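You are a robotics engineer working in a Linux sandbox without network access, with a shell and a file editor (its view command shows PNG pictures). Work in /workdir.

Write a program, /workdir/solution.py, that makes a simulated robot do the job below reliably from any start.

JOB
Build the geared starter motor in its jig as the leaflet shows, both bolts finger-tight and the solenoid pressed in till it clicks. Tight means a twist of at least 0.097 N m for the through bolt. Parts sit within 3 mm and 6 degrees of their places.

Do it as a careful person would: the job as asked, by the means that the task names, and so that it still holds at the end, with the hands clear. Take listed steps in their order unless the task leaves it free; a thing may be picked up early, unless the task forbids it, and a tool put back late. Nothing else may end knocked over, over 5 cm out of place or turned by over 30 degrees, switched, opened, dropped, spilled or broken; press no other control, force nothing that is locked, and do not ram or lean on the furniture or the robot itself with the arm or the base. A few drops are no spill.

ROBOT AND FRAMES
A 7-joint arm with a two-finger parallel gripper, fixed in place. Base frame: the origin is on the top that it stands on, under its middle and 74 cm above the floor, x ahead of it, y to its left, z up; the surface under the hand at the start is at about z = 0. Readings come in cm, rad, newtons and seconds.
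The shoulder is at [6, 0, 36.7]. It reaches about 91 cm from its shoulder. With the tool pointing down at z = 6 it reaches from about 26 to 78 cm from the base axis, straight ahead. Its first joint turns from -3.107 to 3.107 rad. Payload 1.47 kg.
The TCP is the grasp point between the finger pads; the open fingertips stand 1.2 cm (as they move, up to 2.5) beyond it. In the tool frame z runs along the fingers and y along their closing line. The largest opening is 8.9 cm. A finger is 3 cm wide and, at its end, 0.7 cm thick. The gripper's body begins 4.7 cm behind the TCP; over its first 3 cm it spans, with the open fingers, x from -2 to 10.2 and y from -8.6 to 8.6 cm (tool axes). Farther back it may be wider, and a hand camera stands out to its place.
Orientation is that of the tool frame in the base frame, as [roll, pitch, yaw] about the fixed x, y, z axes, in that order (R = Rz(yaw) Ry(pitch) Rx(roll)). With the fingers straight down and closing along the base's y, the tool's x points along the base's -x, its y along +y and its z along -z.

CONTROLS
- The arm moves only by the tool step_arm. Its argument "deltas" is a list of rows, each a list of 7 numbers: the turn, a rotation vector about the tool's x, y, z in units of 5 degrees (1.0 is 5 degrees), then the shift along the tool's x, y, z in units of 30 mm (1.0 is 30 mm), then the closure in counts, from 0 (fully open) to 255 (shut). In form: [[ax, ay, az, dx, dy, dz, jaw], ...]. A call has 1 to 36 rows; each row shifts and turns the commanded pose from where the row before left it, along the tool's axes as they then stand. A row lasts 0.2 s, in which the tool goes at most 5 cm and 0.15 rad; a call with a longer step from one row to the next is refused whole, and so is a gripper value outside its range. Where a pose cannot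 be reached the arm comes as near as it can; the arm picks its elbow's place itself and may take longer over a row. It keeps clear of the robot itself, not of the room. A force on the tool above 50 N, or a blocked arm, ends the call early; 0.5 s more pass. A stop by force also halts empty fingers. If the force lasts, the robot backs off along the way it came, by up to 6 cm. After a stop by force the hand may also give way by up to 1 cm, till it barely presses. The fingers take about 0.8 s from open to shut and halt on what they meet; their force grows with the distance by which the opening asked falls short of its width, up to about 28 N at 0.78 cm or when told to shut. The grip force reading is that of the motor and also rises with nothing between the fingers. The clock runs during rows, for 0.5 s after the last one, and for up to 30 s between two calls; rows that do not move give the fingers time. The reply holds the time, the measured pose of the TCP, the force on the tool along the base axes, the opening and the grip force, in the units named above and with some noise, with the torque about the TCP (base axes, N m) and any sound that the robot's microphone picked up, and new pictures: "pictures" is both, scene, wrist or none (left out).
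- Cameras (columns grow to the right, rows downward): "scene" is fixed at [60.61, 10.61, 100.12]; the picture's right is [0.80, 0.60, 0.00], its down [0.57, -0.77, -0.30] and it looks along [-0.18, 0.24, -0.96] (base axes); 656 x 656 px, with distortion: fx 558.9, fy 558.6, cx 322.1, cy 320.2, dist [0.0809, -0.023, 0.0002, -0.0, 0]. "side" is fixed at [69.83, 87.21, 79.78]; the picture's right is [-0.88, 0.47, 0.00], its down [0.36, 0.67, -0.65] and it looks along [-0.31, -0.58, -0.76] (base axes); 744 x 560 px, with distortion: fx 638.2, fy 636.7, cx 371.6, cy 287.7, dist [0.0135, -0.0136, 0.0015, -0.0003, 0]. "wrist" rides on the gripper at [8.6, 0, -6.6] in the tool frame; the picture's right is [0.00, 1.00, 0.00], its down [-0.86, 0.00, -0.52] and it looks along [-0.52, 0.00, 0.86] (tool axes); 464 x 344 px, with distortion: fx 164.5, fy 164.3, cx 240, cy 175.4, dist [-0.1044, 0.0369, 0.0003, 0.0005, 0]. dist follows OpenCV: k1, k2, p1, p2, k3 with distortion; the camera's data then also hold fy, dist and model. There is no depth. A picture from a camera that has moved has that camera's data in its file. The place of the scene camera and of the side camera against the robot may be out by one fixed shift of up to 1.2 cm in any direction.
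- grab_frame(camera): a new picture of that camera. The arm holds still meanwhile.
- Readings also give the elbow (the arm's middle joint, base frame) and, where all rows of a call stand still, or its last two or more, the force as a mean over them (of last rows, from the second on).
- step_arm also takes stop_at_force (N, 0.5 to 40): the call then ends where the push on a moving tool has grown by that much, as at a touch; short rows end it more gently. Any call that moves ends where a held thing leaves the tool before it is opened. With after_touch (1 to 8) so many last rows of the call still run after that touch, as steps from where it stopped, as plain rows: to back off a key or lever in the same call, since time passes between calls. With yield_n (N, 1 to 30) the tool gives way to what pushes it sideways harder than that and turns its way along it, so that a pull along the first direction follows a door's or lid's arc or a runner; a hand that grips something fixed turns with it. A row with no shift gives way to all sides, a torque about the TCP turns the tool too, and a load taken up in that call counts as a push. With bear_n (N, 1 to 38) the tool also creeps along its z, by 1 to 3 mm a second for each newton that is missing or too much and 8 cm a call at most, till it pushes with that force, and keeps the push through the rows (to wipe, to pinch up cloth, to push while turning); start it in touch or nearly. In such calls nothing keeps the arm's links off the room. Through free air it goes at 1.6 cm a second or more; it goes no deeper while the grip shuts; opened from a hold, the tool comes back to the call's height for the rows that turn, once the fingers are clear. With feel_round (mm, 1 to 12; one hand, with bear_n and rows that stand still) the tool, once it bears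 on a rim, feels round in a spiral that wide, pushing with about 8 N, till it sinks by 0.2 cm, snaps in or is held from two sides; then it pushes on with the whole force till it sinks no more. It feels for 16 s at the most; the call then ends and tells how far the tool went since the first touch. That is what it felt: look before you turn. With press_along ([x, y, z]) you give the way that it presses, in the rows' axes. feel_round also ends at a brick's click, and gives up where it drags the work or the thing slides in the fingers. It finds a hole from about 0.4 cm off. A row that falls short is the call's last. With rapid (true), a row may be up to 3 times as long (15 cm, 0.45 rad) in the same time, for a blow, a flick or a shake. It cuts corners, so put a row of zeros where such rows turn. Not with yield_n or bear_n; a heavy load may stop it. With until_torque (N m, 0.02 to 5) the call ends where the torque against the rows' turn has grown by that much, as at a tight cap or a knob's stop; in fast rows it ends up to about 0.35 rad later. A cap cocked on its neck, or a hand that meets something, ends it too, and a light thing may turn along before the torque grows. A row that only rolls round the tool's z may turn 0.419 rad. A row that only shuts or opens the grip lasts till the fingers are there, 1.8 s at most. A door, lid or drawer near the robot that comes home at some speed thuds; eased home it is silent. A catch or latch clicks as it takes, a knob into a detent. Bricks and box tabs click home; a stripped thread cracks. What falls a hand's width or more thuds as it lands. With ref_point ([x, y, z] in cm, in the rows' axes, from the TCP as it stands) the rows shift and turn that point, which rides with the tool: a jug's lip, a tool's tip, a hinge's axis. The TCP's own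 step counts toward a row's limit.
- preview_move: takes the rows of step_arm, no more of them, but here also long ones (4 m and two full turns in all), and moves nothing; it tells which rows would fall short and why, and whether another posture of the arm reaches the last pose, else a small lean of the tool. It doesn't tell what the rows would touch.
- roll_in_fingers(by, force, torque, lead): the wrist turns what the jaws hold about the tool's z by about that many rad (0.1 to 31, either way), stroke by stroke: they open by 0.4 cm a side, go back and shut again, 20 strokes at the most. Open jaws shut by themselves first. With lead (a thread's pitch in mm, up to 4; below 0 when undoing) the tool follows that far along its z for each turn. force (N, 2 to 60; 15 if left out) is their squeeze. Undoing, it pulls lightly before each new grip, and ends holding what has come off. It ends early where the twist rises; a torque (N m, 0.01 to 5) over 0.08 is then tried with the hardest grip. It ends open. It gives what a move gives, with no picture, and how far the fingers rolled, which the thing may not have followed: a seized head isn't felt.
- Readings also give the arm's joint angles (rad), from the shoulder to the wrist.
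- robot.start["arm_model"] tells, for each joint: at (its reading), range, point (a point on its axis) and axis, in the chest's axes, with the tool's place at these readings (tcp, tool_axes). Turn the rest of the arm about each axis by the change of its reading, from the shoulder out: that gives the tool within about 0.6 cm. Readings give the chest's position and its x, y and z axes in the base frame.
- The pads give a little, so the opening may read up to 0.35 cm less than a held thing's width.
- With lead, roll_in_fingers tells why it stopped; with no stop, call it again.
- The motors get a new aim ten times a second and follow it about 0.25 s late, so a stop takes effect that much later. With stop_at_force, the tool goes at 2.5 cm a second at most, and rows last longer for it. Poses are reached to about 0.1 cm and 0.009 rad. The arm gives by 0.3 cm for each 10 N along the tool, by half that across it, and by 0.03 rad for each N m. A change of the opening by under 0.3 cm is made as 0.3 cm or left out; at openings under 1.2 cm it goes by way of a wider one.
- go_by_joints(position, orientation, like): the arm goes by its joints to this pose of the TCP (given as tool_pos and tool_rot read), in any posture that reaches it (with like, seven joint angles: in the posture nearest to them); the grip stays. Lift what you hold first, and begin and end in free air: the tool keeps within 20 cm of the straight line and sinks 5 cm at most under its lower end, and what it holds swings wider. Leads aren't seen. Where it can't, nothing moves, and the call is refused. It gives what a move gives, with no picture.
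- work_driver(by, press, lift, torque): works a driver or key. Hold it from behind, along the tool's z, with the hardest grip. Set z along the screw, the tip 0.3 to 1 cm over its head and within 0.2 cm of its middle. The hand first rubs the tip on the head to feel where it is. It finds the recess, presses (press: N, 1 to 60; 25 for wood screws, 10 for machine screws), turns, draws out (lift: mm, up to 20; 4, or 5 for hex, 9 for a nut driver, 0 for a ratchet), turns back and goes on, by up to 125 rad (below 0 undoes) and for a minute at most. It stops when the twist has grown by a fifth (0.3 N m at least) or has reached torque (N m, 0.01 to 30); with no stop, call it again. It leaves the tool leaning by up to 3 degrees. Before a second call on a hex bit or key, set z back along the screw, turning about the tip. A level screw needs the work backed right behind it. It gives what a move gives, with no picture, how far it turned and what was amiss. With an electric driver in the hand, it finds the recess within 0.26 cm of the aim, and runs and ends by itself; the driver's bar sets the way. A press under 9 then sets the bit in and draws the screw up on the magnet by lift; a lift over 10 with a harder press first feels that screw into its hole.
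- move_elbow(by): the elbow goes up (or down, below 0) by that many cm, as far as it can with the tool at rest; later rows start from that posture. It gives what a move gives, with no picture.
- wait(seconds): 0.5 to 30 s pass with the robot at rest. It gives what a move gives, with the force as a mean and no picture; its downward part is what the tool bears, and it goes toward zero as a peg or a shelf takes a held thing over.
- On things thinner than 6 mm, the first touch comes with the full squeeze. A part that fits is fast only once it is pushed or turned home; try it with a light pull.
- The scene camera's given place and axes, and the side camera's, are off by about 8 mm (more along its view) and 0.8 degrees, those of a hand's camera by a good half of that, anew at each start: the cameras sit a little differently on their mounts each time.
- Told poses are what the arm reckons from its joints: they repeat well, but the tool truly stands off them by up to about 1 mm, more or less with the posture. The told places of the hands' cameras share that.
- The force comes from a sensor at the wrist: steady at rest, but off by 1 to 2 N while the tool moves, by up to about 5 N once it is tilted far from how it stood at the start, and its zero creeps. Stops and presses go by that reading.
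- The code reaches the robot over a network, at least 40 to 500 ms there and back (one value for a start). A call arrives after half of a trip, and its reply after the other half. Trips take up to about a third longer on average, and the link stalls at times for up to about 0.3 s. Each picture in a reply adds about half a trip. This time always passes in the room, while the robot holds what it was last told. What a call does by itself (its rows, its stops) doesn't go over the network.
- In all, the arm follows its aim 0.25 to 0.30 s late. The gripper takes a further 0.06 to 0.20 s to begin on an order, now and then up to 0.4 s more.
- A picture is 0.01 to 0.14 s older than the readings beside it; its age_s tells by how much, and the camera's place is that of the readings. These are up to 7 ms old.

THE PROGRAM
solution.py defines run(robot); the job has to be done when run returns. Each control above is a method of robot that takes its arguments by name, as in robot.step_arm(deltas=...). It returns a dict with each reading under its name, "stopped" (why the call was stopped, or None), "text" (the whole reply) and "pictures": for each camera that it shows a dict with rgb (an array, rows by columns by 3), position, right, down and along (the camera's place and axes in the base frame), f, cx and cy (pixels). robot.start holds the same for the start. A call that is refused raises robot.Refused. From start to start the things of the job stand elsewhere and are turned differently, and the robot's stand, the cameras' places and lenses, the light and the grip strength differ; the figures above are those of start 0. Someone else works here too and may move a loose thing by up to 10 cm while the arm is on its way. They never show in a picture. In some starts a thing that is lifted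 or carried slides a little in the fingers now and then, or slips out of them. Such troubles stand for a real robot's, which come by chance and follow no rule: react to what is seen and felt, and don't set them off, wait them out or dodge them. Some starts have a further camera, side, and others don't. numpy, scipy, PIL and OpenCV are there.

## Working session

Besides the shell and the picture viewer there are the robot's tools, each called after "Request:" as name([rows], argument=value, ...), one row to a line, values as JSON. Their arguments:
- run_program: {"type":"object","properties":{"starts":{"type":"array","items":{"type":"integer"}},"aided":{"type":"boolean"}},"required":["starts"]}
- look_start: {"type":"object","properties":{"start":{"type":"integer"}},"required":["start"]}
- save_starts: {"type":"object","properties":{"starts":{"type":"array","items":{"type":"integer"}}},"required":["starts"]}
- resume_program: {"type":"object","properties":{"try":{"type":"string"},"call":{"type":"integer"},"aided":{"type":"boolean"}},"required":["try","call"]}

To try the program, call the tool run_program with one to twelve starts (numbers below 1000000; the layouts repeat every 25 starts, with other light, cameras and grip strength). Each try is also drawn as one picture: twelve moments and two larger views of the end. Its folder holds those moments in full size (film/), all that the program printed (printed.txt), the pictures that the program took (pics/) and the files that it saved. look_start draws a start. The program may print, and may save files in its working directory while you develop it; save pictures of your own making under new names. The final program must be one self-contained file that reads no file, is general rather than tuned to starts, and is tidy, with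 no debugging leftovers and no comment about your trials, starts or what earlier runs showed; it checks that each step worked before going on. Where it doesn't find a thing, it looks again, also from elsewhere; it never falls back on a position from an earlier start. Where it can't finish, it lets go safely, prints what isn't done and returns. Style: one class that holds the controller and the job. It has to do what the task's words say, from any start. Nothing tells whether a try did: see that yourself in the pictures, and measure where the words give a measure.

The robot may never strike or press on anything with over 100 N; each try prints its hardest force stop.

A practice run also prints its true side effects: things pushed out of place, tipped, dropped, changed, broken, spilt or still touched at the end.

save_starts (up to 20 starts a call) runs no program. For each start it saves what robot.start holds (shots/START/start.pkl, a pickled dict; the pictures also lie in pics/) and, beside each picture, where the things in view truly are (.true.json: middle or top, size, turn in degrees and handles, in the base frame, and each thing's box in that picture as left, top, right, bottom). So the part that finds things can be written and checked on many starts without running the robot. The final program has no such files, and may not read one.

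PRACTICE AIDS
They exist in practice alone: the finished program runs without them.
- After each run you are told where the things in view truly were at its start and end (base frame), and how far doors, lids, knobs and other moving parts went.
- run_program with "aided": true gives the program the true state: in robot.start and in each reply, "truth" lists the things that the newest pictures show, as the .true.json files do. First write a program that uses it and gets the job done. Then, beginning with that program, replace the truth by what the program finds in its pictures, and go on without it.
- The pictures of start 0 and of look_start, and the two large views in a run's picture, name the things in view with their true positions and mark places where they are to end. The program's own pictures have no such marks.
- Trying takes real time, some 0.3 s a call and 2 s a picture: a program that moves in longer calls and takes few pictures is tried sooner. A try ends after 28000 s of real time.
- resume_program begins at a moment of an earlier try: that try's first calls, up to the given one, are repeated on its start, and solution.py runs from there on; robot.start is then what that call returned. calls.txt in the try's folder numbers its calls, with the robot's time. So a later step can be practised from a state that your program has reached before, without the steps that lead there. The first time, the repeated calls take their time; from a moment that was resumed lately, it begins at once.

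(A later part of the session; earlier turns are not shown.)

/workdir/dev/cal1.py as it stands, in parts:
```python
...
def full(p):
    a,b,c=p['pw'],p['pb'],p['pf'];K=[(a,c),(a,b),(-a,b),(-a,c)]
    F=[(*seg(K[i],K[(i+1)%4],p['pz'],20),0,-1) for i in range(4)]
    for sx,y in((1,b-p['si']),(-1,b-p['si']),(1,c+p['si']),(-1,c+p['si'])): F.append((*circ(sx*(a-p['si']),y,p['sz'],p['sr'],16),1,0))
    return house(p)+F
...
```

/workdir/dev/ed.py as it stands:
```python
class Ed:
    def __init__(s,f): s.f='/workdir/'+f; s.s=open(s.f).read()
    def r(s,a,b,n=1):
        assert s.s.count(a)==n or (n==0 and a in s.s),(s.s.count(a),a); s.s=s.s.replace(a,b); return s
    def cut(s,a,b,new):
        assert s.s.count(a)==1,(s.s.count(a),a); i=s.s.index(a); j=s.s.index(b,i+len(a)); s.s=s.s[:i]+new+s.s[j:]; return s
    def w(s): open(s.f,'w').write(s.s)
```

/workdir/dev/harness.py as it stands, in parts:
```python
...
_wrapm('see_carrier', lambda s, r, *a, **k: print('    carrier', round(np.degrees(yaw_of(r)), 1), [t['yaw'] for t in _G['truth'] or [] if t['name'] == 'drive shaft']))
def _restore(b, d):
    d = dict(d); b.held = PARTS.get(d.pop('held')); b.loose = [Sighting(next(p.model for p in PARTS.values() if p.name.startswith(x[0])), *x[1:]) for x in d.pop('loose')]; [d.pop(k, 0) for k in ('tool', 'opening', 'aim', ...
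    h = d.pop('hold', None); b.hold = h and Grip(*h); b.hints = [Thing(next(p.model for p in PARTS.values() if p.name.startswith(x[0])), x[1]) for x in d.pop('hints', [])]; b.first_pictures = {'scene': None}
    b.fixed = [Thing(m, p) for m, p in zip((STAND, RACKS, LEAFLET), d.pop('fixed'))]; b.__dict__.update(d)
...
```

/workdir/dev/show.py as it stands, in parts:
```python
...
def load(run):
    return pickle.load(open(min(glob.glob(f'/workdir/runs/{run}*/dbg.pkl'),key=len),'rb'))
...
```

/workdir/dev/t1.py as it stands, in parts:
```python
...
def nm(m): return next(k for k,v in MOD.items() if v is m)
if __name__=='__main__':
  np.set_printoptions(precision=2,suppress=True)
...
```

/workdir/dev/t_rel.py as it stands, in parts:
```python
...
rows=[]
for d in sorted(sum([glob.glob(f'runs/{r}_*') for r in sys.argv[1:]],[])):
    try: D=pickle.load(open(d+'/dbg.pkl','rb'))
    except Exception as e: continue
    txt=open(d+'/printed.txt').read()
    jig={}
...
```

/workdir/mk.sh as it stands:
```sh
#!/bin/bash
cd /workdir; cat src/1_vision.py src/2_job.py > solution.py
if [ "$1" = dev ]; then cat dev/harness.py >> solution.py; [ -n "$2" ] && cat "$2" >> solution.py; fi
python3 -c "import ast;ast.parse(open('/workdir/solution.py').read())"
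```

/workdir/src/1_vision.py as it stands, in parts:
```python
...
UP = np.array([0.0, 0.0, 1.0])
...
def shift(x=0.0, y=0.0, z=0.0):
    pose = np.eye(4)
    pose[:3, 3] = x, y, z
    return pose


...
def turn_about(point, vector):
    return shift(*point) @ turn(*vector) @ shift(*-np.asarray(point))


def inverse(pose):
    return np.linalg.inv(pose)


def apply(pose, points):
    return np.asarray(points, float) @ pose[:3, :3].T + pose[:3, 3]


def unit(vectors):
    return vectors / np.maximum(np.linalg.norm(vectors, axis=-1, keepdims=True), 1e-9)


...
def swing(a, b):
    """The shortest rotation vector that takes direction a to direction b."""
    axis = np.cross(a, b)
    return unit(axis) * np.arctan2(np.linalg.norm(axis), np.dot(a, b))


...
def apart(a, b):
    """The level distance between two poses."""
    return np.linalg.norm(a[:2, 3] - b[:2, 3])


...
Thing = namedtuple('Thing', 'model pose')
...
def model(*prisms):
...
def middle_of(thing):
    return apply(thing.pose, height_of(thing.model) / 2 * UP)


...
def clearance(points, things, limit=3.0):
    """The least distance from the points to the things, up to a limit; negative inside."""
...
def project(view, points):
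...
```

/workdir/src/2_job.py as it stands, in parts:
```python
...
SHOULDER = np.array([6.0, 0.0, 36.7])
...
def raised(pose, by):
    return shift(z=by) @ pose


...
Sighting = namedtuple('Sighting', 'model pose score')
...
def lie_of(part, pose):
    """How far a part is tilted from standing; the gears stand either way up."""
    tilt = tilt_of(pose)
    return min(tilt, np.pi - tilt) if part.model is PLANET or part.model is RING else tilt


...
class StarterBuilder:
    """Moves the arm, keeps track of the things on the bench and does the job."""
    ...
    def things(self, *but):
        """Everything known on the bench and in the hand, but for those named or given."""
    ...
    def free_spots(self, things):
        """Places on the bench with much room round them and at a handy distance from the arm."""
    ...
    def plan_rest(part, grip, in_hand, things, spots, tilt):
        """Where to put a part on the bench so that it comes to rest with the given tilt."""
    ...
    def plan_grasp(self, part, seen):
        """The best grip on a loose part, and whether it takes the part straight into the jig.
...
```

View /workdir/runs/039_start79/film.png

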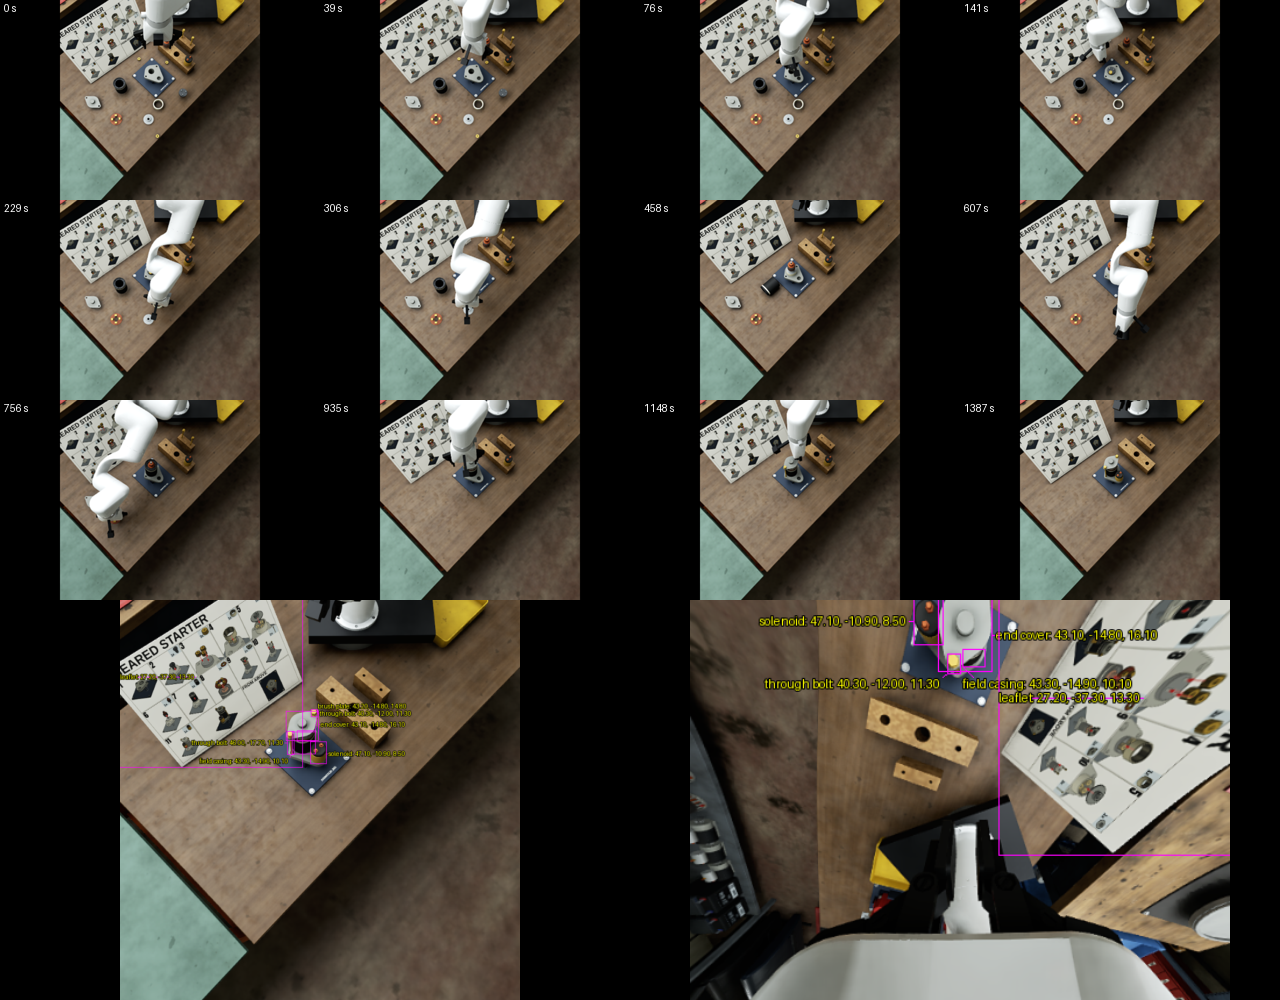

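View /workdir/dev/leaf.png

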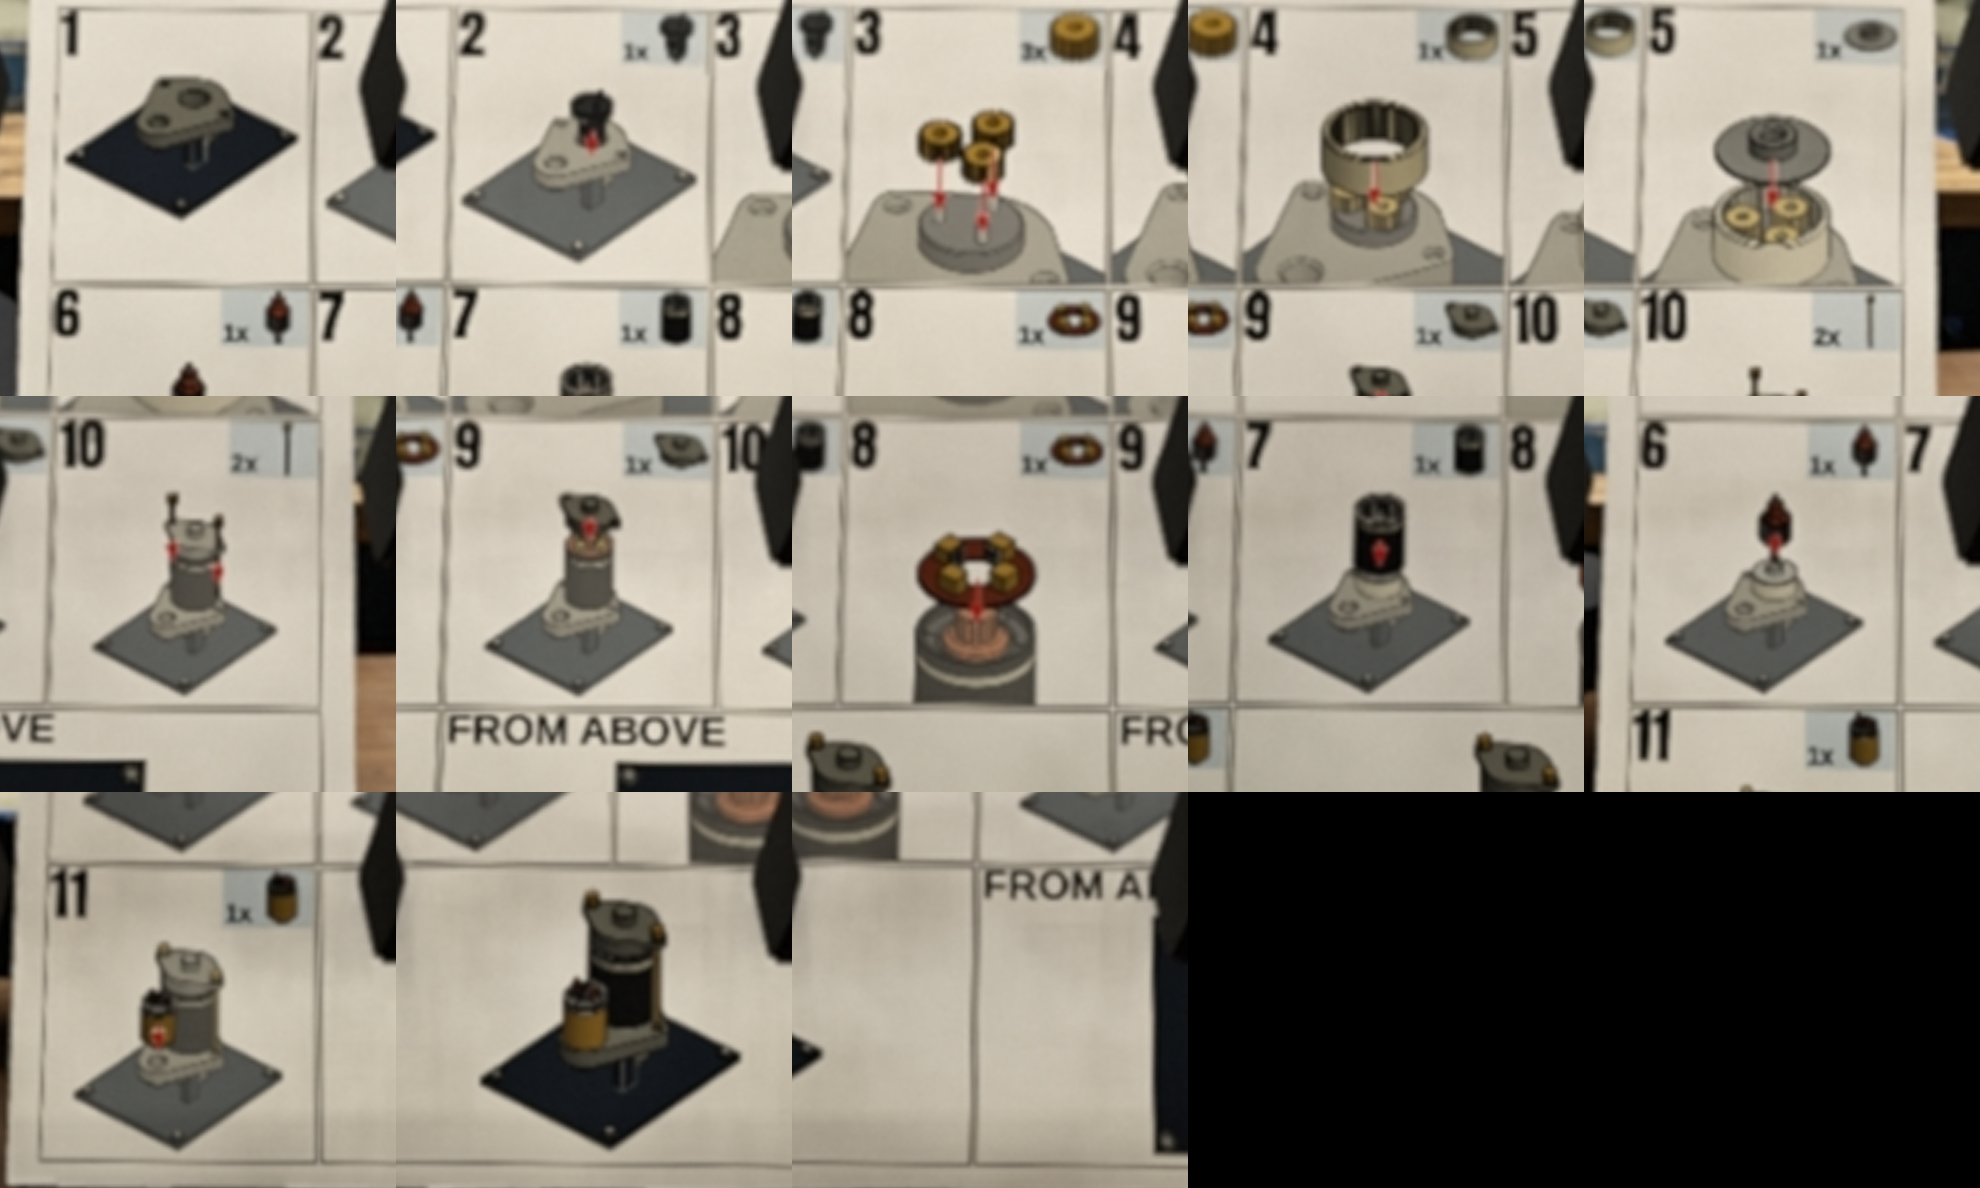

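```bash
cd /workdir && cat dev/t_plan.py | cut -c1-220; cat dev/x_drop2.py | cut -c1-220; grep -n "free_spots" src/*.py dev/*.py | cut -c1-150
```

```text
from t_scene import *
exec(open('/workdir/src/2_job.py').read())
class R: pass
for i in map(int,sys.argv[1:]):
    t0=time.time()
    r=R();r.start=pickle.load(open(f'/workdir/shots/{i}/start.pkl','rb'));T=truth(i)
    r.grab_frame=lambda camera:r.start
    b=StarterBuilder(r)
    a=[x for x in T if x['name']=='armature'][0];b.jig=shift(*a['centre'][:2])@turn(z=np.radians(a['yaw']))@shift(-16.96,-5.32)
    b.survey(b.aligned_overview());t1=time.time()-t0
    out=[]
    for x in T:
        if x['name']=='leaflet':
            q=b.fixed[-1].pose;out.append('L%s'%np.r_[(inverse(shift(*x['centre'][:2])@turn(z=np.radians(x['yaw'])))@q)[:2,3],np.degrees(wrap(yaw_of(q)-np.radians(x['yaw'])))].round(1))
    for n,p in PARTS.items():
        if n not in b.loose: out.append('MISSING '+n);b.built[n]=b.seat_of(p);continue
        e=min(np.linalg.norm(b.loose[n][:2,3]-x['centre'][:2]) for x in T if n.startswith(x['name']))
        if e>.6: out.append(f'OFF {n} {e:.1f}')
        try:
            g=b.plan_grasp(p,b.loose[n]);pl=b.plan_place(p,inverse(g)@b.loose[n]);q=polar(g)
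            room=clearance(apply(g,hand_points(p.width+1.6)),b.things(n))
            if np.linalg.norm(q[4:])>.01 or room<.8: out.append(f'{n[:5]}{n[-1]} r{q[1]:.0f} lean{np.degrees(np.linalg.norm(q[4:])):.0f} y{q[3]:.1f} c{room:.1f}/{pl.score:.2f}')
        except Trouble as e: out.append('FAIL '+n+str(polar(b.loose[n])[1].round(1)))
        b.built[n]=b.seat_of(p);del b.loose[n]
    print(i,' | '.join(out),round(t1),round(time.time()-t0))

# dev only: lets go of some parts in the carry, to practise the recovery
_P = dict(default=0.35)
class _Dropper:
    def __init__(s, r, b): s.r = r; s.b = b; s.start = r.start; s.Refused = r.Refused; s.rng = None; s.plan = {}
    def __getattr__(s, n): return getattr(s.r, n)
    def step_arm(s, deltas, **k):
        b = s.b
        if b.held and not k and len(deltas) > 3 and b.held.name not in s.plan and _G.get('placing'):
            s.rng = s.rng or np.random.default_rng(int(abs(b.jig[0, 3]) * 1e4))
            s.plan[b.held.name] = 1
            if s.rng.random() < _P.get(b.held.name.rstrip(' 123'), _P['default']):
                i = int(s.rng.integers(0, len(deltas))); jaw = jaw_for(b.opening + 2.5)
                print('!! DROPPING', b.held.name, 'call', _G['n'] + 1, 'row', i, 'of', len(deltas))
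                s.r.step_arm(deltas=[r if j < i else r[:6] + [jaw] for j, r in enumerate(deltas)][:i + 3] + [[0] * 6 + [jaw]] * 2)
                o = s.r.step_arm(deltas=[[0] * 6 + [255]] * 2); o['stopped'] = 'left'
                return o
        return s.r.step_arm(deltas=deltas, **k)
_wrapm('place', before=lambda *a: _G.update(placing=1)); _wrapm('pick', before=lambda *a: _G.update(placing=0))
def _main(b):
    b.robot = _Dropper(b.robot, b); b.work()
src/2_job.py:757:    def free_spots(self, things):
src/2_job.py:791:        spots, yaw_now = self.free_spots(things), polar(self.tool)[3]
src/2_job.py:1118:        spots, goal = self.free_spots(things), None
dev/2_job_031.py:757:    def free_spots(self, things):
dev/2_job_031.py:791:        spots, yaw_now = self.free_spots(things), polar(self.tool)[3]
dev/2_job_031.py:1113:        spots, goal = self.free_spots(things), None
dev/solution_030.py:1479:    def free_spots(self, things):
dev/solution_030.py:1513:        spots, yaw_now = self.free_spots(things), polar(self.tool)[3]
dev/solution_030.py:1835:        spots, goal = self.free_spots(things), None
dev/t_pl.py:14:        G=b.plan_rest(P,g,ih,T,b.free_spots(T),0) or b.plan_rest(P,g,ih,T,b.free_spots(T),P.fallen.tilt);l=lie_of(P,G.pose);o+=f" rest{
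dev/t_pl2.py:5:seen=Sighting(P.model,b.settled(P,f[0]),3);T=b.things(seen);spots=b.free_spots(T)
```

```bash
cd /workdir && cat > dev/t_cas.py <<'EOF'
import pickle,sys,glob,re
exec(open('/workdir/src/1_vision.py').read()); exec(open('/workdir/src/2_job.py').read())
tiles=[]
for d in sorted(glob.glob('runs/039_*'))[:8]:
    D=pickle.load(open(d+'/dbg.pkl','rb'))
    F=[f for f in D['fits'] if f[1]=='field casing' and f[0] in D['pics']]
    P=D['pics']
    # last view of the casing in the jig, before the brush plate is in
    G=[f for f in F if 'field casing' in P[f[0]]['state']['built']]
    for f in G[:1]:
        p=P[f[0]]; im=cv2.imdecode(p['png'],1)
        V=namedtuple('V','pose focal centre dist')(p['pose'],p['focal'],p['centre'],p['dist'])
        g=np.linspace(-3.6,3.6,200); X,Y=np.meshgrid(g,-g)
        pts=np.c_[X.ravel(),Y.ravel(),np.full(X.size,7.6)]+f[2][:3,3]
        uv=project(V,pts).reshape(200,200,2).astype(np.float32)
        t=cv2.remap(im,uv[...,0],uv[...,1],cv2.INTER_CUBIC)
        tiles.append((255*np.clip(t/110.,0,1)**.8).astype(np.uint8)[...,::-1])
cv2.imwrite('dev/a.png',np.vstack([np.hstack(tiles[:4]),np.hstack(tiles[4:8])]))
EOF
python dev/t_cas.py 2>&1 | tail -3
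```

```text
(no output)
```

View /workdir/dev/a.png

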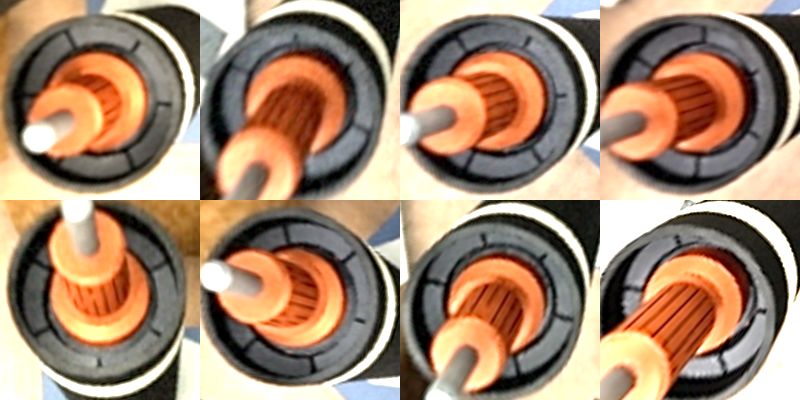

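```bash
cd /workdir && cp src/2_job.py dev/2_job_039.py && cat > dev/t_spot.py <<'EOF'
import pickle,sys,glob,re
from multiprocessing import Pool
exec(open('/workdir/src/1_vision.py').read()); exec(open('/workdir/dev/2_job_039.py').read())
H=open('/workdir/dev/harness.py').read(); exec(H[H.index('def _restore'):H.index('def _main')])
def new_spots(self, things, pose):
    def merit(spot):
        handy = 0.4 * min(13 - abs(np.linalg.norm(spot[:2] - SHOULDER[:2]) - 48), 0)
        return clearance(spot + np.outer((0.5, 6.0), UP), things, 10.0) + handy - apart(shift(*spot), pose) / 15
    grid = [(x, y, 0) for x in range(-32, 41, 4) for y in range(-18, 7, 4)]
    return sorted(apply(self.jig, grid) * (1, 1, 0), key=merit, reverse=True)[:8]
def one(d):
    out=[]
    try: txt=open(d+'/printed.txt').read()
    except Exception: return out
    M=re.findall(r'== set_down (.*) after call (\d+)',txt)
    if not M: return out
    D=pickle.load(open(d+'/dbg.pkl','rb'))
    for name,n in M[:3]:
        b=StarterBuilder.__new__(StarterBuilder); _restore(b,D['states'][int(n)])
        if not b.held: continue
        part=b.held; b.tool=b.taken_from@inverse(b.in_hand); T=b.things('held'); s=f'{d[5:]} {name[:9]}'
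        for spots in (b.free_spots(T),new_spots(b,T,b.taken_from)):
            g=b.plan_rest(part,b.hold,b.in_hand,T,spots,0) or b.plan_rest(part,b.hold,b.in_hand,T,spots,part.fallen.tilt)
            if g is None: s+=' | NONE'; continue
            m=middle_of(Thing(part.model,g.pose))
            s+=f' | d{apart(g.pose,b.taken_from):.0f} at{apply(inverse(b.jig),m)[:2].round().astype(int)} r{np.linalg.norm(m[:2]-SHOULDER[:2]):.0f} c{clearance(m[None],T,20):.0f} t{np.degrees(lie_of(part,g.pose)):.0f}'
        out.append(s)
    return out
if __name__=='__main__':
    ds=sorted(sum([glob.glob(f'runs/{r}_*') for r in sys.argv[1:]],[]))
    with Pool(4) as p:
        for o in p.map(one,ds): 
            for l in o: print(l)
EOF
python dev/t_spot.py 021 022 023 025 029 031 039 2>&1 | cut -c1-120 | head -50
```

```text
021_start4 through b | d22 at[ 24 -18] r36 c6 t76 | d22 at[ 24 -18] r36 c6 t76
021_start6 armature | d42 at[-21 -18] r43 c13 t90 | d38 at[-21 -10] r35 c11 t90
021_start6 field cas | d18 at[-20 -18] r43 c14 t90 | d10 at[-20 -10] r35 c11 t90
021_start6 field cas | d3 at[-19 -18] r43 c13 t0 | d1 at[-15 -18] r44 c10 t0
021_start9 planet ge | d33 at[ -1 -19] r50 c8 t0 | d29 at[  9 -17] r56 c6 t0
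022_start0 field cas | d25 at[-16 -18] r41 c10 t90 | d19 at[-32 -18] r37 c10 t90
022_start0 field cas | d4 at[-15 -18] r41 c10 t0 | d4 at[-15 -18] r41 c10 t0
022_start0 field cas | d1 at[-16 -18] r41 c10 t0 | d1 at[-16 -18] r41 c10 t0
022_start20 field cas | d70 at[ 32 -18] r39 c13 t90 | d19 at[-20   2] r60 c12 t90
022_start20 field cas | d3 at[ 31 -18] r39 c12 t3 | d3 at[ 31 -18] r39 c12 t3
022_start20 end cover | d48 at[ 30 -18] r39 c11 t73 | d11 at[-20   0] r61 c13 t73
022_start23 field cas | d44 at[ 31 -18] r37 c12 t0 | d11 at[-20  -1] r55 c10 t0
022_start23 field cas | d1 at[ 32 -18] r37 c12 t0 | d1 at[ 32 -18] r37 c12 t0
022_start23 brush pla | d45 at[ 29 -19] r38 c10 t76 | d9 at[-21   0] r56 c10 t76
022_start24 field cas | d63 at[ 31 -18] r43 c11 t14 | d11 at[-19   5] r63 c7 t14
023_start29 planet ge | d28 at[ 33 -18] r34 c13 t11 | d28 at[ 33 -18] r34 c13 t11
023_start30 field cas | d33 at[  0 -18] r50 c7 t90 | d15 at[-20  -2] r25 c12 t90
023_start30 field cas | d4 at[  0 -18] r50 c7 t8 | d4 at[  4 -17] r53 c6 t8
023_start34 field cas | d20 at[-16 -18] r41 c11 t90 | d20 at[-16 -18] r41 c11 t90
023_start34 field cas | d4 at[-16 -18] r41 c11 t8 | d4 at[-16 -18] r41 c11 t8
025_start41 drive sha | d39 at[ 32 -18] r44 c13 t82 | d38 at[ 36 -14] r39 c11 t82
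025_start45 through b | d56 at[ 34 -13] r33 c9 t90 | d18 at[-25  -1] r65 c15 t90
025_start45 through b | d57 at[ 33 -12] r33 c8 t90 | d20 at[-25  -1] r65 c15 t90
025_start45 through b | d34 at[ 29 -17] r39 c10 t87 | d17 at[-21   1] r61 c13 t87
029_start53 field cas | d59 at[ 31 -18] r32 c12 t8 | d3 at[-20   7] r57 c11 t8
029_start53 end cover | d7 at[-20   2] r57 c12 t180 | d6 at[-20  -2] r58 c12 t180
029_start53 end cover | d0 at[-20   3] r57 c12 t70 | d0 at[-20   3] r57 c12 t70
029_start55 field cas | d29 at[  0 -17] r50 c6 t3 | d4 at[-21  -2] r25 c12 t3
029_start55 field cas | d4 at[  1 -18] r50 c7 t0 | d4 at[  1 -18] r50 c7 t0
039_start75 drive sha | d38 at[-32 -16] r35 c8 t90 | d20 at[ -9 -16] r43 c5 t90
039_start79 field cas | d45 at[ 31 -18] r34 c12 t0 | d12 at[-20   7] r58 c10 t0
039_start79 field cas | d54 at[ 31 -18] r34 c12 t0 | d12 at[-16 -17] r63 c10 t0
039_start82 through b | d42 at[ 33 -18] r34 c13 t84 | d21 at[-20  -7] r61 c12 t84
```

```bash
cd /workdir && PYTHONPATH=dev python - <<'EOF'
from ed import Ed
e=Ed('dev/t_spot.py')
e.r("0.4 * min(13 - abs(np.linalg.norm(spot[:2] - SHOULDER[:2]) - 48), 0)","0.5 * min(12 - abs(np.linalg.norm(spot[:2] - SHOULDER[:2]) - 47), 0)")
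e.r("things, 10.0) + handy - apart(shift(*spot), pose) / 15","things, 11.0) + handy - apart(shift(*spot), pose) / 20")
e.r("t{np.degrees(lie_of(part,g.pose)):.0f}'\n","""t{np.degrees(lie_of(part,g.pose)):.0f}'
            l=lie_of(part,g.pose); t=0 if l<part.fallen.rights else part.fallen.tilt
            ax=g.pose[:3,2]; want=np.cos(t)*UP+np.sin(t)*unit(ax*(1,1,0)+1e-6)
            p=turn_about(m,swing(ax,want))@g.pose; p=raised(p,-apply(p,part.model.points)[:,2].min())
            b.held=None; b.tried_grasps=[]; sn=Sighting(part.model,p,3.0); b.loose.append(sn); b.free_spots=lambda T,spots=spots:spots
            try:
                gr,ok=b.plan_grasp(part,sn); s+=' IN' if ok else ' UP' if part.fallen.rights and b.plan_rest(part,gr,inverse(gr.tool),T,spots,0) else ' lay'
            except Trouble: s+=' FAIL'
            b.held=part; b.loose.pop()
""")
e.w()
EOF
python dev/t_spot.py 021 022 023 025 029 031 039 2>&1 | cut -c1-120 | head -50
```

```text
021_start4 through b | d22 at[ 24 -18] r36 c6 t76 IN | d22 at[ 24 -18] r36 c6 t76 IN
021_start6 armature | d42 at[-21 -18] r43 c13 t90 IN | d38 at[-21 -10] r35 c11 t90 IN
021_start6 field cas | d18 at[-20 -18] r43 c14 t90 UP | d10 at[-20 -10] r35 c11 t90 UP
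021_start6 field cas | d3 at[-19 -18] r43 c13 t0 IN | d3 at[-19 -18] r43 c13 t0 IN
021_start9 planet ge | d33 at[ -1 -19] r50 c8 t0 IN | d29 at[  9 -17] r56 c6 t0 IN
022_start0 field cas | d25 at[-16 -18] r41 c10 t90 UP | d19 at[-32 -18] r37 c10 t90 UP
022_start0 field cas | d4 at[-15 -18] r41 c10 t0 IN | d4 at[-15 -18] r41 c10 t0 IN
022_start0 field cas | d1 at[-16 -18] r41 c10 t0 IN | d1 at[-16 -18] r41 c10 t0 IN
022_start20 field cas | d70 at[ 32 -18] r39 c13 t90 UP | d19 at[-20   2] r60 c12 t90 UP
022_start20 field cas | d3 at[ 31 -18] r39 c12 t3 IN | d3 at[ 31 -18] r39 c12 t3 IN
022_start20 end cover | d48 at[ 30 -18] r39 c11 t73 IN | d15 at[-20   4] r60 c12 t73 IN
022_start23 field cas | d44 at[ 31 -18] r37 c12 t0 IN | d12 at[-20   3] r54 c12 t0 IN
022_start23 field cas | d1 at[ 32 -18] r37 c12 t0 IN | d1 at[ 32 -18] r37 c12 t0 IN
022_start23 brush pla | d45 at[ 29 -19] r38 c10 t76 IN | d11 at[-21   4] r54 c10 t76 IN
022_start24 field cas | d63 at[ 31 -18] r43 c11 t14 IN | d63 at[ 31 -18] r43 c11 t14 IN
023_start29 planet ge | d28 at[ 33 -18] r34 c13 t11 IN | d28 at[ 33 -18] r34 c13 t11 IN
023_start30 field cas | d33 at[  0 -18] r50 c7 t90 UP | d33 at[  0 -18] r50 c7 t90 UP
023_start30 field cas | d4 at[  0 -18] r50 c7 t8 IN | d4 at[  4 -17] r53 c6 t8 IN
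023_start34 field cas | d20 at[-16 -18] r41 c11 t90 UP | d20 at[-16 -18] r41 c11 t90 UP
023_start34 field cas | d4 at[-16 -18] r41 c11 t8 IN | d4 at[-16 -18] r41 c11 t8 IN
025_start41 drive sha | d39 at[ 32 -18] r44 c13 t82 IN | d38 at[ 36 -14] r39 c11 t82 IN
025_start45 through b | d56 at[ 34 -13] r33 c9 t90 IN | d18 at[-25  -1] r65 c15 t90 IN
025_start45 through b | d57 at[ 33 -12] r33 c8 t90 IN | d20 at[-25  -1] r65 c15 t90 IN
025_start45 through b | d34 at[ 29 -17] r39 c10 t87 IN | d20 at[-20   5] r59 c10 t87 IN
029_start53 field cas | d59 at[ 31 -18] r32 c12 t8 IN | d3 at[-20   7] r57 c11 t8 IN
029_start53 end cover | d7 at[-20   2] r57 c12 t180 UP | d6 at[-20  -2] r58 c12 t180 UP
029_start53 end cover | d0 at[-20   3] r57 c12 t70 IN | d0 at[-20   3] r57 c12 t70 IN
029_start55 field cas | d29 at[  0 -17] r50 c6 t3 IN | d4 at[-21  -2] r25 c12 t3 IN
029_start55 field cas | d4 at[  1 -18] r50 c7 t0 IN | d4 at[  1 -18] r50 c7 t0 IN
039_start75 drive sha | d38 at[-32 -16] r35 c8 t90 IN | d20 at[ -9 -16] r43 c5 t90 IN
039_start79 field cas | d45 at[ 31 -18] r34 c12 t0 IN | d12 at[-20   7] r58 c10 t0 IN
039_start79 field cas | d54 at[ 31 -18] r34 c12 t0 IN | d35 at[-20   7] r57 c10 t0 IN
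039_start82 through b | d42 at[ 33 -18] r34 c13 t84 IN | d20 at[-20   1] r59 c12 t84 IN
```

```bash
cd /workdir && PYTHONPATH=dev python - <<'EOF'
from ed import Ed
e=Ed('src/2_job.py')
e.r('''    def free_spots(self, things):
        """Places on the bench with much room round them and at a handy distance from the arm."""
        def merit(spot):
            handy = 0.4 * min(8 - abs(np.linalg.norm(spot[:2] - SHOULDER[:2]) - 45), 0)
            return clearance(spot + np.outer((0.5, 6.0), UP), things, 12.0) + handy
''','''    def free_spots(self, things, near):
        """Places on the bench with much room round them, handy for the arm and near a pose."""
        def merit(spot):
            room = clearance(spot + np.outer((0.5, 6.0), UP), things, 11.0)
            handy = 0.5 * min(12 - abs(np.linalg.norm(spot[:2] - SHOULDER[:2]) - 47), 0)
            return room + handy - apart(shift(*spot), near) / 20
''')
e.r("self.free_spots(things), polar","self.free_spots(things, seen.pose), polar")
e.r("self.free_spots(things), None","self.free_spots(things, self.tool), None")
e.w()
EOF
sed "s/_P = dict(default=0.35)/_P = {'default': 0.0, 'field casing': 1.0, 'end cover': 0.4, 'brush plate': 0.4, 'ring gear': 0.3}/; s/i = int(s.rng.integers(0, len(deltas)))/i = int(s.rng.integers(len(deltas) \/\/ 3, len(deltas)))/" dev/x_drop2.py > dev/x_drop3.py; ./mk.sh dev dev/x_drop3.py && python -c "import ast;ast.parse(open('solution.py').read())"
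```

```text
(no output)
```

Request:
run_program(starts=[4,20,23,24,53,55,30,7], aided=true)

```text
start 4: the program ran to its end; ended at 1617 s after 499 calls; force stops 0; side effects: none; picture: runs/040_start4/film.png
truly, at the start (base frame, cm): drive shaft middle [55.1, 1.4, 3.5], turned 134.0 degrees; planet gear middle [35.6, -6.2, 0.5], turned 166.0 degrees; planet gear middle [33.3, -21.9, 0.5], turned 122.0 degrees; planet gear middle [76.5, -12.1, 0.5], turned -51.0 degrees; ring gear middle [60.1, -11.4, 1.2], turned 71.0 degrees; gear shield middle [67.8, -16.6, 0.7], turned 84.0 degrees; armature middle [27.4, -6.6, 7.6], turned 135.0 degrees; field casing middle [50.5, -31.1, 4.1], turned 85.0 degrees; brush plate middle [67.4, -33.3, 0.7], turned -86.0 degrees; end cover middle [58.5, -45.4, 1.6], turned 56.0 degrees; through bolt middle [27.4, 6.9, 6.3], turned 135.0 degrees; through bolt middle [22.8, 2.3, 6.3], turned 135.0 degrees; solenoid middle [38.4, 4.4, 7.9], turned 135.0 degrees; leaflet middle [27.2, -37.3, 13.3], turned 129.0 degrees
truly, at the end (base frame, cm): armature middle [43.2, -14.8, 11.9], turned 133.0 degrees; field casing middle [43.2, -14.9, 10.1], turned 87.0 degrees; brush plate middle [43.2, -14.9, 14.9], turned -138.0 degrees; end cover middle [53.6, 4.5, 3.1], turned -41.0 degrees; through bolt middle [27.4, 6.9, 6.3], turned 135.0 degrees; through bolt middle [52.6, -0.4, 0.9], turned -54.0 degrees; solenoid middle [38.4, 4.4, 7.9], turned 135.0 degrees

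start 20: the program ran to its end; ended at 1220 s after 373 calls; force stops 0; side effects: none; picture: runs/040_start20/film.png
truly, at the start (base frame, cm): drive shaft middle [41.4, -18.2, 3.5], turned -38.0 degrees; planet gear middle [34.4, -9.1, 0.5], turned 155.0 degrees; planet gear middle [74.4, -16.7, 0.5], turned -92.0 degrees; planet gear middle [73.6, -7.2, 0.5], turned -87.0 degrees; ring gear middle [60.2, -20.1, 1.2], turned 3.0 degrees; gear shield middle [68.4, -13.8, 0.7], turned 16.0 degrees; armature middle [30.9, -3.0, 7.6], turned 135.0 degrees; field casing middle [72.2, -37.3, 4.1], turned -26.0 degrees; brush plate middle [59.4, 4.6, 0.7], turned -45.0 degrees; end cover middle [78.5, -26.4, 1.6], turned 156.0 degrees; through bolt middle [30.9, 10.4, 6.3], turned 135.0 degrees; through bolt middle [26.4, 5.9, 6.3], turned 135.0 degrees; solenoid middle [41.9, 8.0, 7.9], turned 135.0 degrees
truly, at the end (base frame, cm): armature middle [46.7, -11.3, 11.9], turned 120.0 degrees; field casing middle [46.8, -11.4, 10.1], turned -89.0 degrees; brush plate middle [46.7, -11.4, 14.8], turned -136.0 degrees; end cover middle [46.6, -11.3, 16.1], turned 134.0 degrees; through bolt middle [49.5, -14.2, 11.3], turned 36.0 degrees; through bolt middle [43.8, -8.5, 11.3], turned 48.0 degrees; solenoid middle [50.6, -7.4, 8.5], turned 137.0 degrees; leaflet middle [28.2, -29.0, 13.3], turned 136.0 degrees

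start 23: the program ran to its end; ended at 1423 s after 444 calls; force stops 0; side effects: none; picture: runs/040_start23/film.png
truly, at the start (base frame, cm): drive shaft middle [42.3, -18.1, 3.5], turned 2.0 degrees; planet gear middle [15.6, -24.0, 0.5], turned -83.0 degrees; planet gear middle [42.5, -44.5, 0.5], turned -47.0 degrees; planet gear middle [16.1, -37.7, 0.5], turned 88.0 degrees; ring gear middle [39.7, -37.0, 1.2], turned -170.0 degrees; gear shield middle [45.3, -64.2, 0.7], turned -17.0 degrees; armature middle [19.7, -14.0, 7.6], turned 90.0 degrees; field casing middle [27.4, -44.0, 4.1], turned -173.0 degrees; brush plate middle [41.3, -51.7, 0.7], turned -154.0 degrees; end cover middle [32.3, -63.3, 1.6], turned -13.0 degrees; through bolt middle [29.2, -4.5, 6.3], turned 90.0 degrees; through bolt middle [22.8, -4.5, 6.3], turned 90.0 degrees; solenoid middle [35.3, -14.0, 7.9], turned 90.0 degrees
truly, at the end (base frame, cm): armature middle [25.0, -31.0, 11.9], turned 89.0 degrees; field casing middle [25.0, -31.1, 10.1], turned 162.0 degrees; brush plate middle [25.0, -31.0, 14.8], turned 180.0 degrees; end cover middle [25.0, -31.0, 16.1], turned -91.0 degrees; through bolt middle [25.0, -35.0, 11.3], turned -14.0 degrees; through bolt middle [25.0, -27.0, 11.3], turned 22.0 degrees; solenoid middle [30.6, -31.0, 8.5], turned 89.0 degrees; leaflet middle [-3.1, -40.5, 13.3], turned 98.0 degrees

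start 24: the program ran to its end; ended at 1043 s after 352 calls; force stops 0; side effects: none; picture: runs/040_start24/film.png
truly, at the start (base frame, cm): drive shaft middle [59.1, 44.3, 3.5], turned 126.0 degrees; planet gear middle [52.2, 40.4, 0.5], turned -174.0 degrees; planet gear middle [71.0, 25.7, 0.5], turned -77.0 degrees; planet gear middle [65.3, 12.0, 0.5], turned -60.0 degrees; ring gear middle [26.8, 43.7, 1.2], turned 138.0 degrees; gear shield middle [75.5, 43.7, 0.7], turned -54.0 degrees; armature middle [29.0, 19.7, 7.6], turned 180.0 degrees; field casing middle [79.7, 12.9, 4.1], turned -49.0 degrees; brush plate middle [60.2, 29.3, 0.7], turned 165.0 degrees; end cover middle [81.8, 30.4, 1.6], turned 174.0 degrees; through bolt middle [19.5, 29.2, 6.3], turned -180.0 degrees; through bolt middle [19.5, 22.8, 6.3], turned -180.0 degrees; solenoid middle [29.0, 35.3, 7.9], turned -180.0 degrees; leaflet middle [42.9, -3.2, 13.3], turned 173.0 degrees
truly, at the end (base frame, cm): ring gear middle [46.1, 25.0, 7.2], turned 62.0 degrees; gear shield middle [46.1, 25.0, 8.8], turned 105.0 degrees; armature middle [46.1, 24.9, 11.9], turned 165.0 degrees; field casing middle [46.1, 25.0, 10.1], turned -42.0 degrees; brush plate middle [46.1, 25.0, 14.8], turned -180.0 degrees; end cover middle [46.0, 25.0, 16.1], turned 180.0 degrees; through bolt middle [50.0, 25.0, 11.3], turned 91.0 degrees; through bolt middle [42.0, 25.0, 11.3], turned 100.0 degrees; solenoid middle [46.0, 30.6, 8.5], turned 179.0 degrees; leaflet middle [42.9, -3.2, 13.3], turned 173.0 degrees

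start 53: the program ran to its end; ended at 925 s after 370 calls; force stops 0; side effects: starter ring on the floor; loaded caliper leaflet was pushed out of place; picture: runs/040_start53/film.png
truly, at the start (base frame, cm): drive shaft middle [27.8, -25.8, 3.5], turned 162.0 degrees; planet gear middle [38.4, -62.6, 0.5], turned 106.0 degrees; planet gear middle [34.5, -30.0, 0.5], turned 118.0 degrees; planet gear middle [16.3, -25.5, 0.5], turned -30.0 degrees; ring gear middle [35.1, -40.4, 1.2], turned -29.0 degrees; gear shield middle [30.8, -68.4, 0.7], turned -100.0 degrees; armature middle [14.7, -19.0, 7.6], turned 90.0 degrees; field casing middle [11.2, -54.3, 4.1], turned -76.0 degrees; brush plate middle [34.5, -53.4, 0.7], turned -154.0 degrees; end cover middle [17.0, -70.1, 1.6], turned 162.0 degrees; through bolt middle [24.2, -9.5, 6.3], turned 90.0 degrees; through bolt middle [17.8, -9.5, 6.3], turned 90.0 degrees; solenoid middle [30.3, -19.0, 7.9], turned 90.0 degrees
truly, at the end (base frame, cm): drive shaft middle [20.0, -36.0, 4.5], turned -150.0 degrees; planet gear middle [20.7, -34.9, 7.5], turned 30.0 degrees; planet gear middle [18.6, -36.1, 7.5], turned -108.0 degrees; planet gear middle [20.7, -37.2, 7.5], turned -136.0 degrees; gear shield middle [30.8, -68.4, 0.7], turned -100.0 degrees; armature middle [14.7, -19.0, 7.6], turned 90.0 degrees; field casing middle [11.2, -54.3, 4.1], turned -76.0 degrees; brush plate middle [34.5, -53.5, 0.7], turned -155.0 degrees; end cover middle [17.0, -70.1, 1.6], turned 162.0 degrees; through bolt middle [24.2, -9.5, 6.3], turned 90.0 degrees; through bolt middle [17.8, -9.5, 6.3], turned 90.0 degrees; solenoid middle [30.3, -19.0, 7.9], turned 90.0 degrees; scrap tray middle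 [18.5, 26.0, 1.8], turned 90.0 degrees

start 55: the program ran to its end; ended at 1296 s after 408 calls; force stops 0; side effects: none; picture: runs/040_start55/film.png
truly, at the start (base frame, cm): drive shaft middle [45.9, 57.2, 3.5], turned -163.0 degrees; planet gear middle [26.9, 17.2, 0.5], turned -77.0 degrees; planet gear middle [41.2, 35.9, 0.5], turned 27.0 degrees; planet gear middle [15.7, 36.5, 0.5], turned 154.0 degrees; ring gear middle [47.1, 21.6, 1.2], turned -1.0 degrees; gear shield middle [30.5, 1.0, 0.7], turned -29.0 degrees; armature middle [19.7, 51.0, 7.6], turned 90.0 degrees; field casing middle [19.5, 14.0, 4.1], turned -31.0 degrees; brush plate middle [38.2, 23.6, 0.7], turned 61.0 degrees; end cover middle [43.3, 9.5, 1.6], turned 24.0 degrees; through bolt middle [29.2, 60.5, 6.3], turned 90.0 degrees; through bolt middle [22.8, 60.5, 6.3], turned 90.0 degrees; solenoid middle [35.3, 51.0, 7.9], turned 90.0 degrees; leaflet middle [-0.5, 45.0, 13.3], turned 97.0 degrees
truly, at the end (base frame, cm): armature middle [25.0, 34.0, 11.9], turned 73.0 degrees; field casing middle [25.0, 34.1, 10.1], turned 95.0 degrees; brush plate middle [25.0, 34.1, 14.8], turned 0.0 degrees; end cover middle [25.0, 34.0, 16.1], turned 89.0 degrees; through bolt middle [25.0, 30.0, 11.3], turned 130.0 degrees; through bolt middle [25.0, 38.0, 11.3], turned 102.0 degrees; solenoid middle [30.6, 34.0, 8.5], turned 89.0 degrees; leaflet middle [-0.5, 45.0, 13.3], turned 97.0 degrees

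start 30: the program ran to its end; ended at 2460 s after 780 calls; force stops 0; side effects: starter brushes on the floor; picture: runs/040_start30/film.png
truly, at the start (base frame, cm): drive shaft middle [45.9, 57.2, 3.5], turned -163.0 degrees; planet gear middle [26.9, 17.2, 0.5], turned -77.0 degrees; planet gear middle [41.2, 35.9, 0.5], turned 27.0 degrees; planet gear middle [15.7, 36.5, 0.5], turned 154.0 degrees; ring gear middle [47.1, 21.6, 1.2], turned -1.0 degrees; gear shield middle [30.5, 1.0, 0.7], turned -29.0 degrees; armature middle [19.7, 51.0, 7.6], turned 90.0 degrees; field casing middle [19.5, 14.0, 4.1], turned -31.0 degrees; brush plate middle [38.2, 23.6, 0.7], turned 61.0 degrees; end cover middle [43.3, 9.5, 1.6], turned 24.0 degrees; through bolt middle [29.2, 60.5, 6.3], turned 90.0 degrees; through bolt middle [22.8, 60.5, 6.3], turned 90.0 degrees; solenoid middle [35.3, 51.0, 7.9], turned 90.0 degrees; leaflet middle [-0.5, 45.0, 13.3], turned 97.0 degrees
truly, at the end (base frame, cm): armature middle [25.1, 34.0, 11.9], turned 74.0 degrees; field casing middle [25.0, 34.1, 10.1], turned 5.0 degrees; brush plate middle [46.0, 44.0, -73.3], turned 12.0 degrees; end cover middle [43.3, 9.5, 1.6], turned 24.0 degrees; through bolt middle [29.2, 60.5, 6.3], turned 90.0 degrees; through bolt middle [22.8, 60.5, 6.3], turned 90.0 degrees; solenoid middle [35.3, 51.0, 7.9], turned 90.0 degrees

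start 7: the program ran to its end; ended at 1510 s after 516 calls; force stops 0; side effects: starter yoke on the floor; picture: runs/040_start7/film.png
truly, at the start (base frame, cm): drive shaft middle [39.0, -4.5, 3.5], turned 108.0 degrees; planet gear middle [60.0, -12.6, 0.5], turned 114.0 degrees; planet gear middle [76.6, -17.4, 0.5], turned 141.0 degrees; planet gear middle [57.2, -18.0, 0.5], turned 8.0 degrees; ring gear middle [50.2, 4.7, 1.2], turned -94.0 degrees; gear shield middle [55.0, -6.9, 0.7], turned 88.0 degrees; armature middle [27.4, -6.6, 7.6], turned 135.0 degrees; field casing middle [51.9, -37.1, 4.1], turned 16.0 degrees; brush plate middle [68.5, -16.2, 0.7], turned 70.0 degrees; end cover middle [69.4, -31.0, 1.6], turned 125.0 degrees; through bolt middle [27.4, 6.9, 6.3], turned 135.0 degrees; through bolt middle [22.8, 2.3, 6.3], turned 135.0 degrees; solenoid middle [38.4, 4.5, 7.9], turned 135.0 degrees
truly, at the end (base frame, cm): ring gear middle [43.2, -14.8, 7.2], turned -109.0 degrees; gear shield middle [43.2, -14.8, 8.8], turned 28.0 degrees; armature middle [43.2, -14.8, 11.9], turned 134.0 degrees; brush plate middle [71.7, -25.3, 0.7], turned 5.0 degrees; end cover middle [69.4, -31.0, 1.6], turned 125.0 degrees; through bolt middle [27.4, 6.9, 6.3], turned 135.0 degrees; through bolt middle [22.8, 2.3, 6.3], turned 135.0 degrees; solenoid middle [38.4, 4.5, 7.9], turned 135.0 degrees; leaflet middle [32.4, -41.5, 13.3], turned 134.0 degrees
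```

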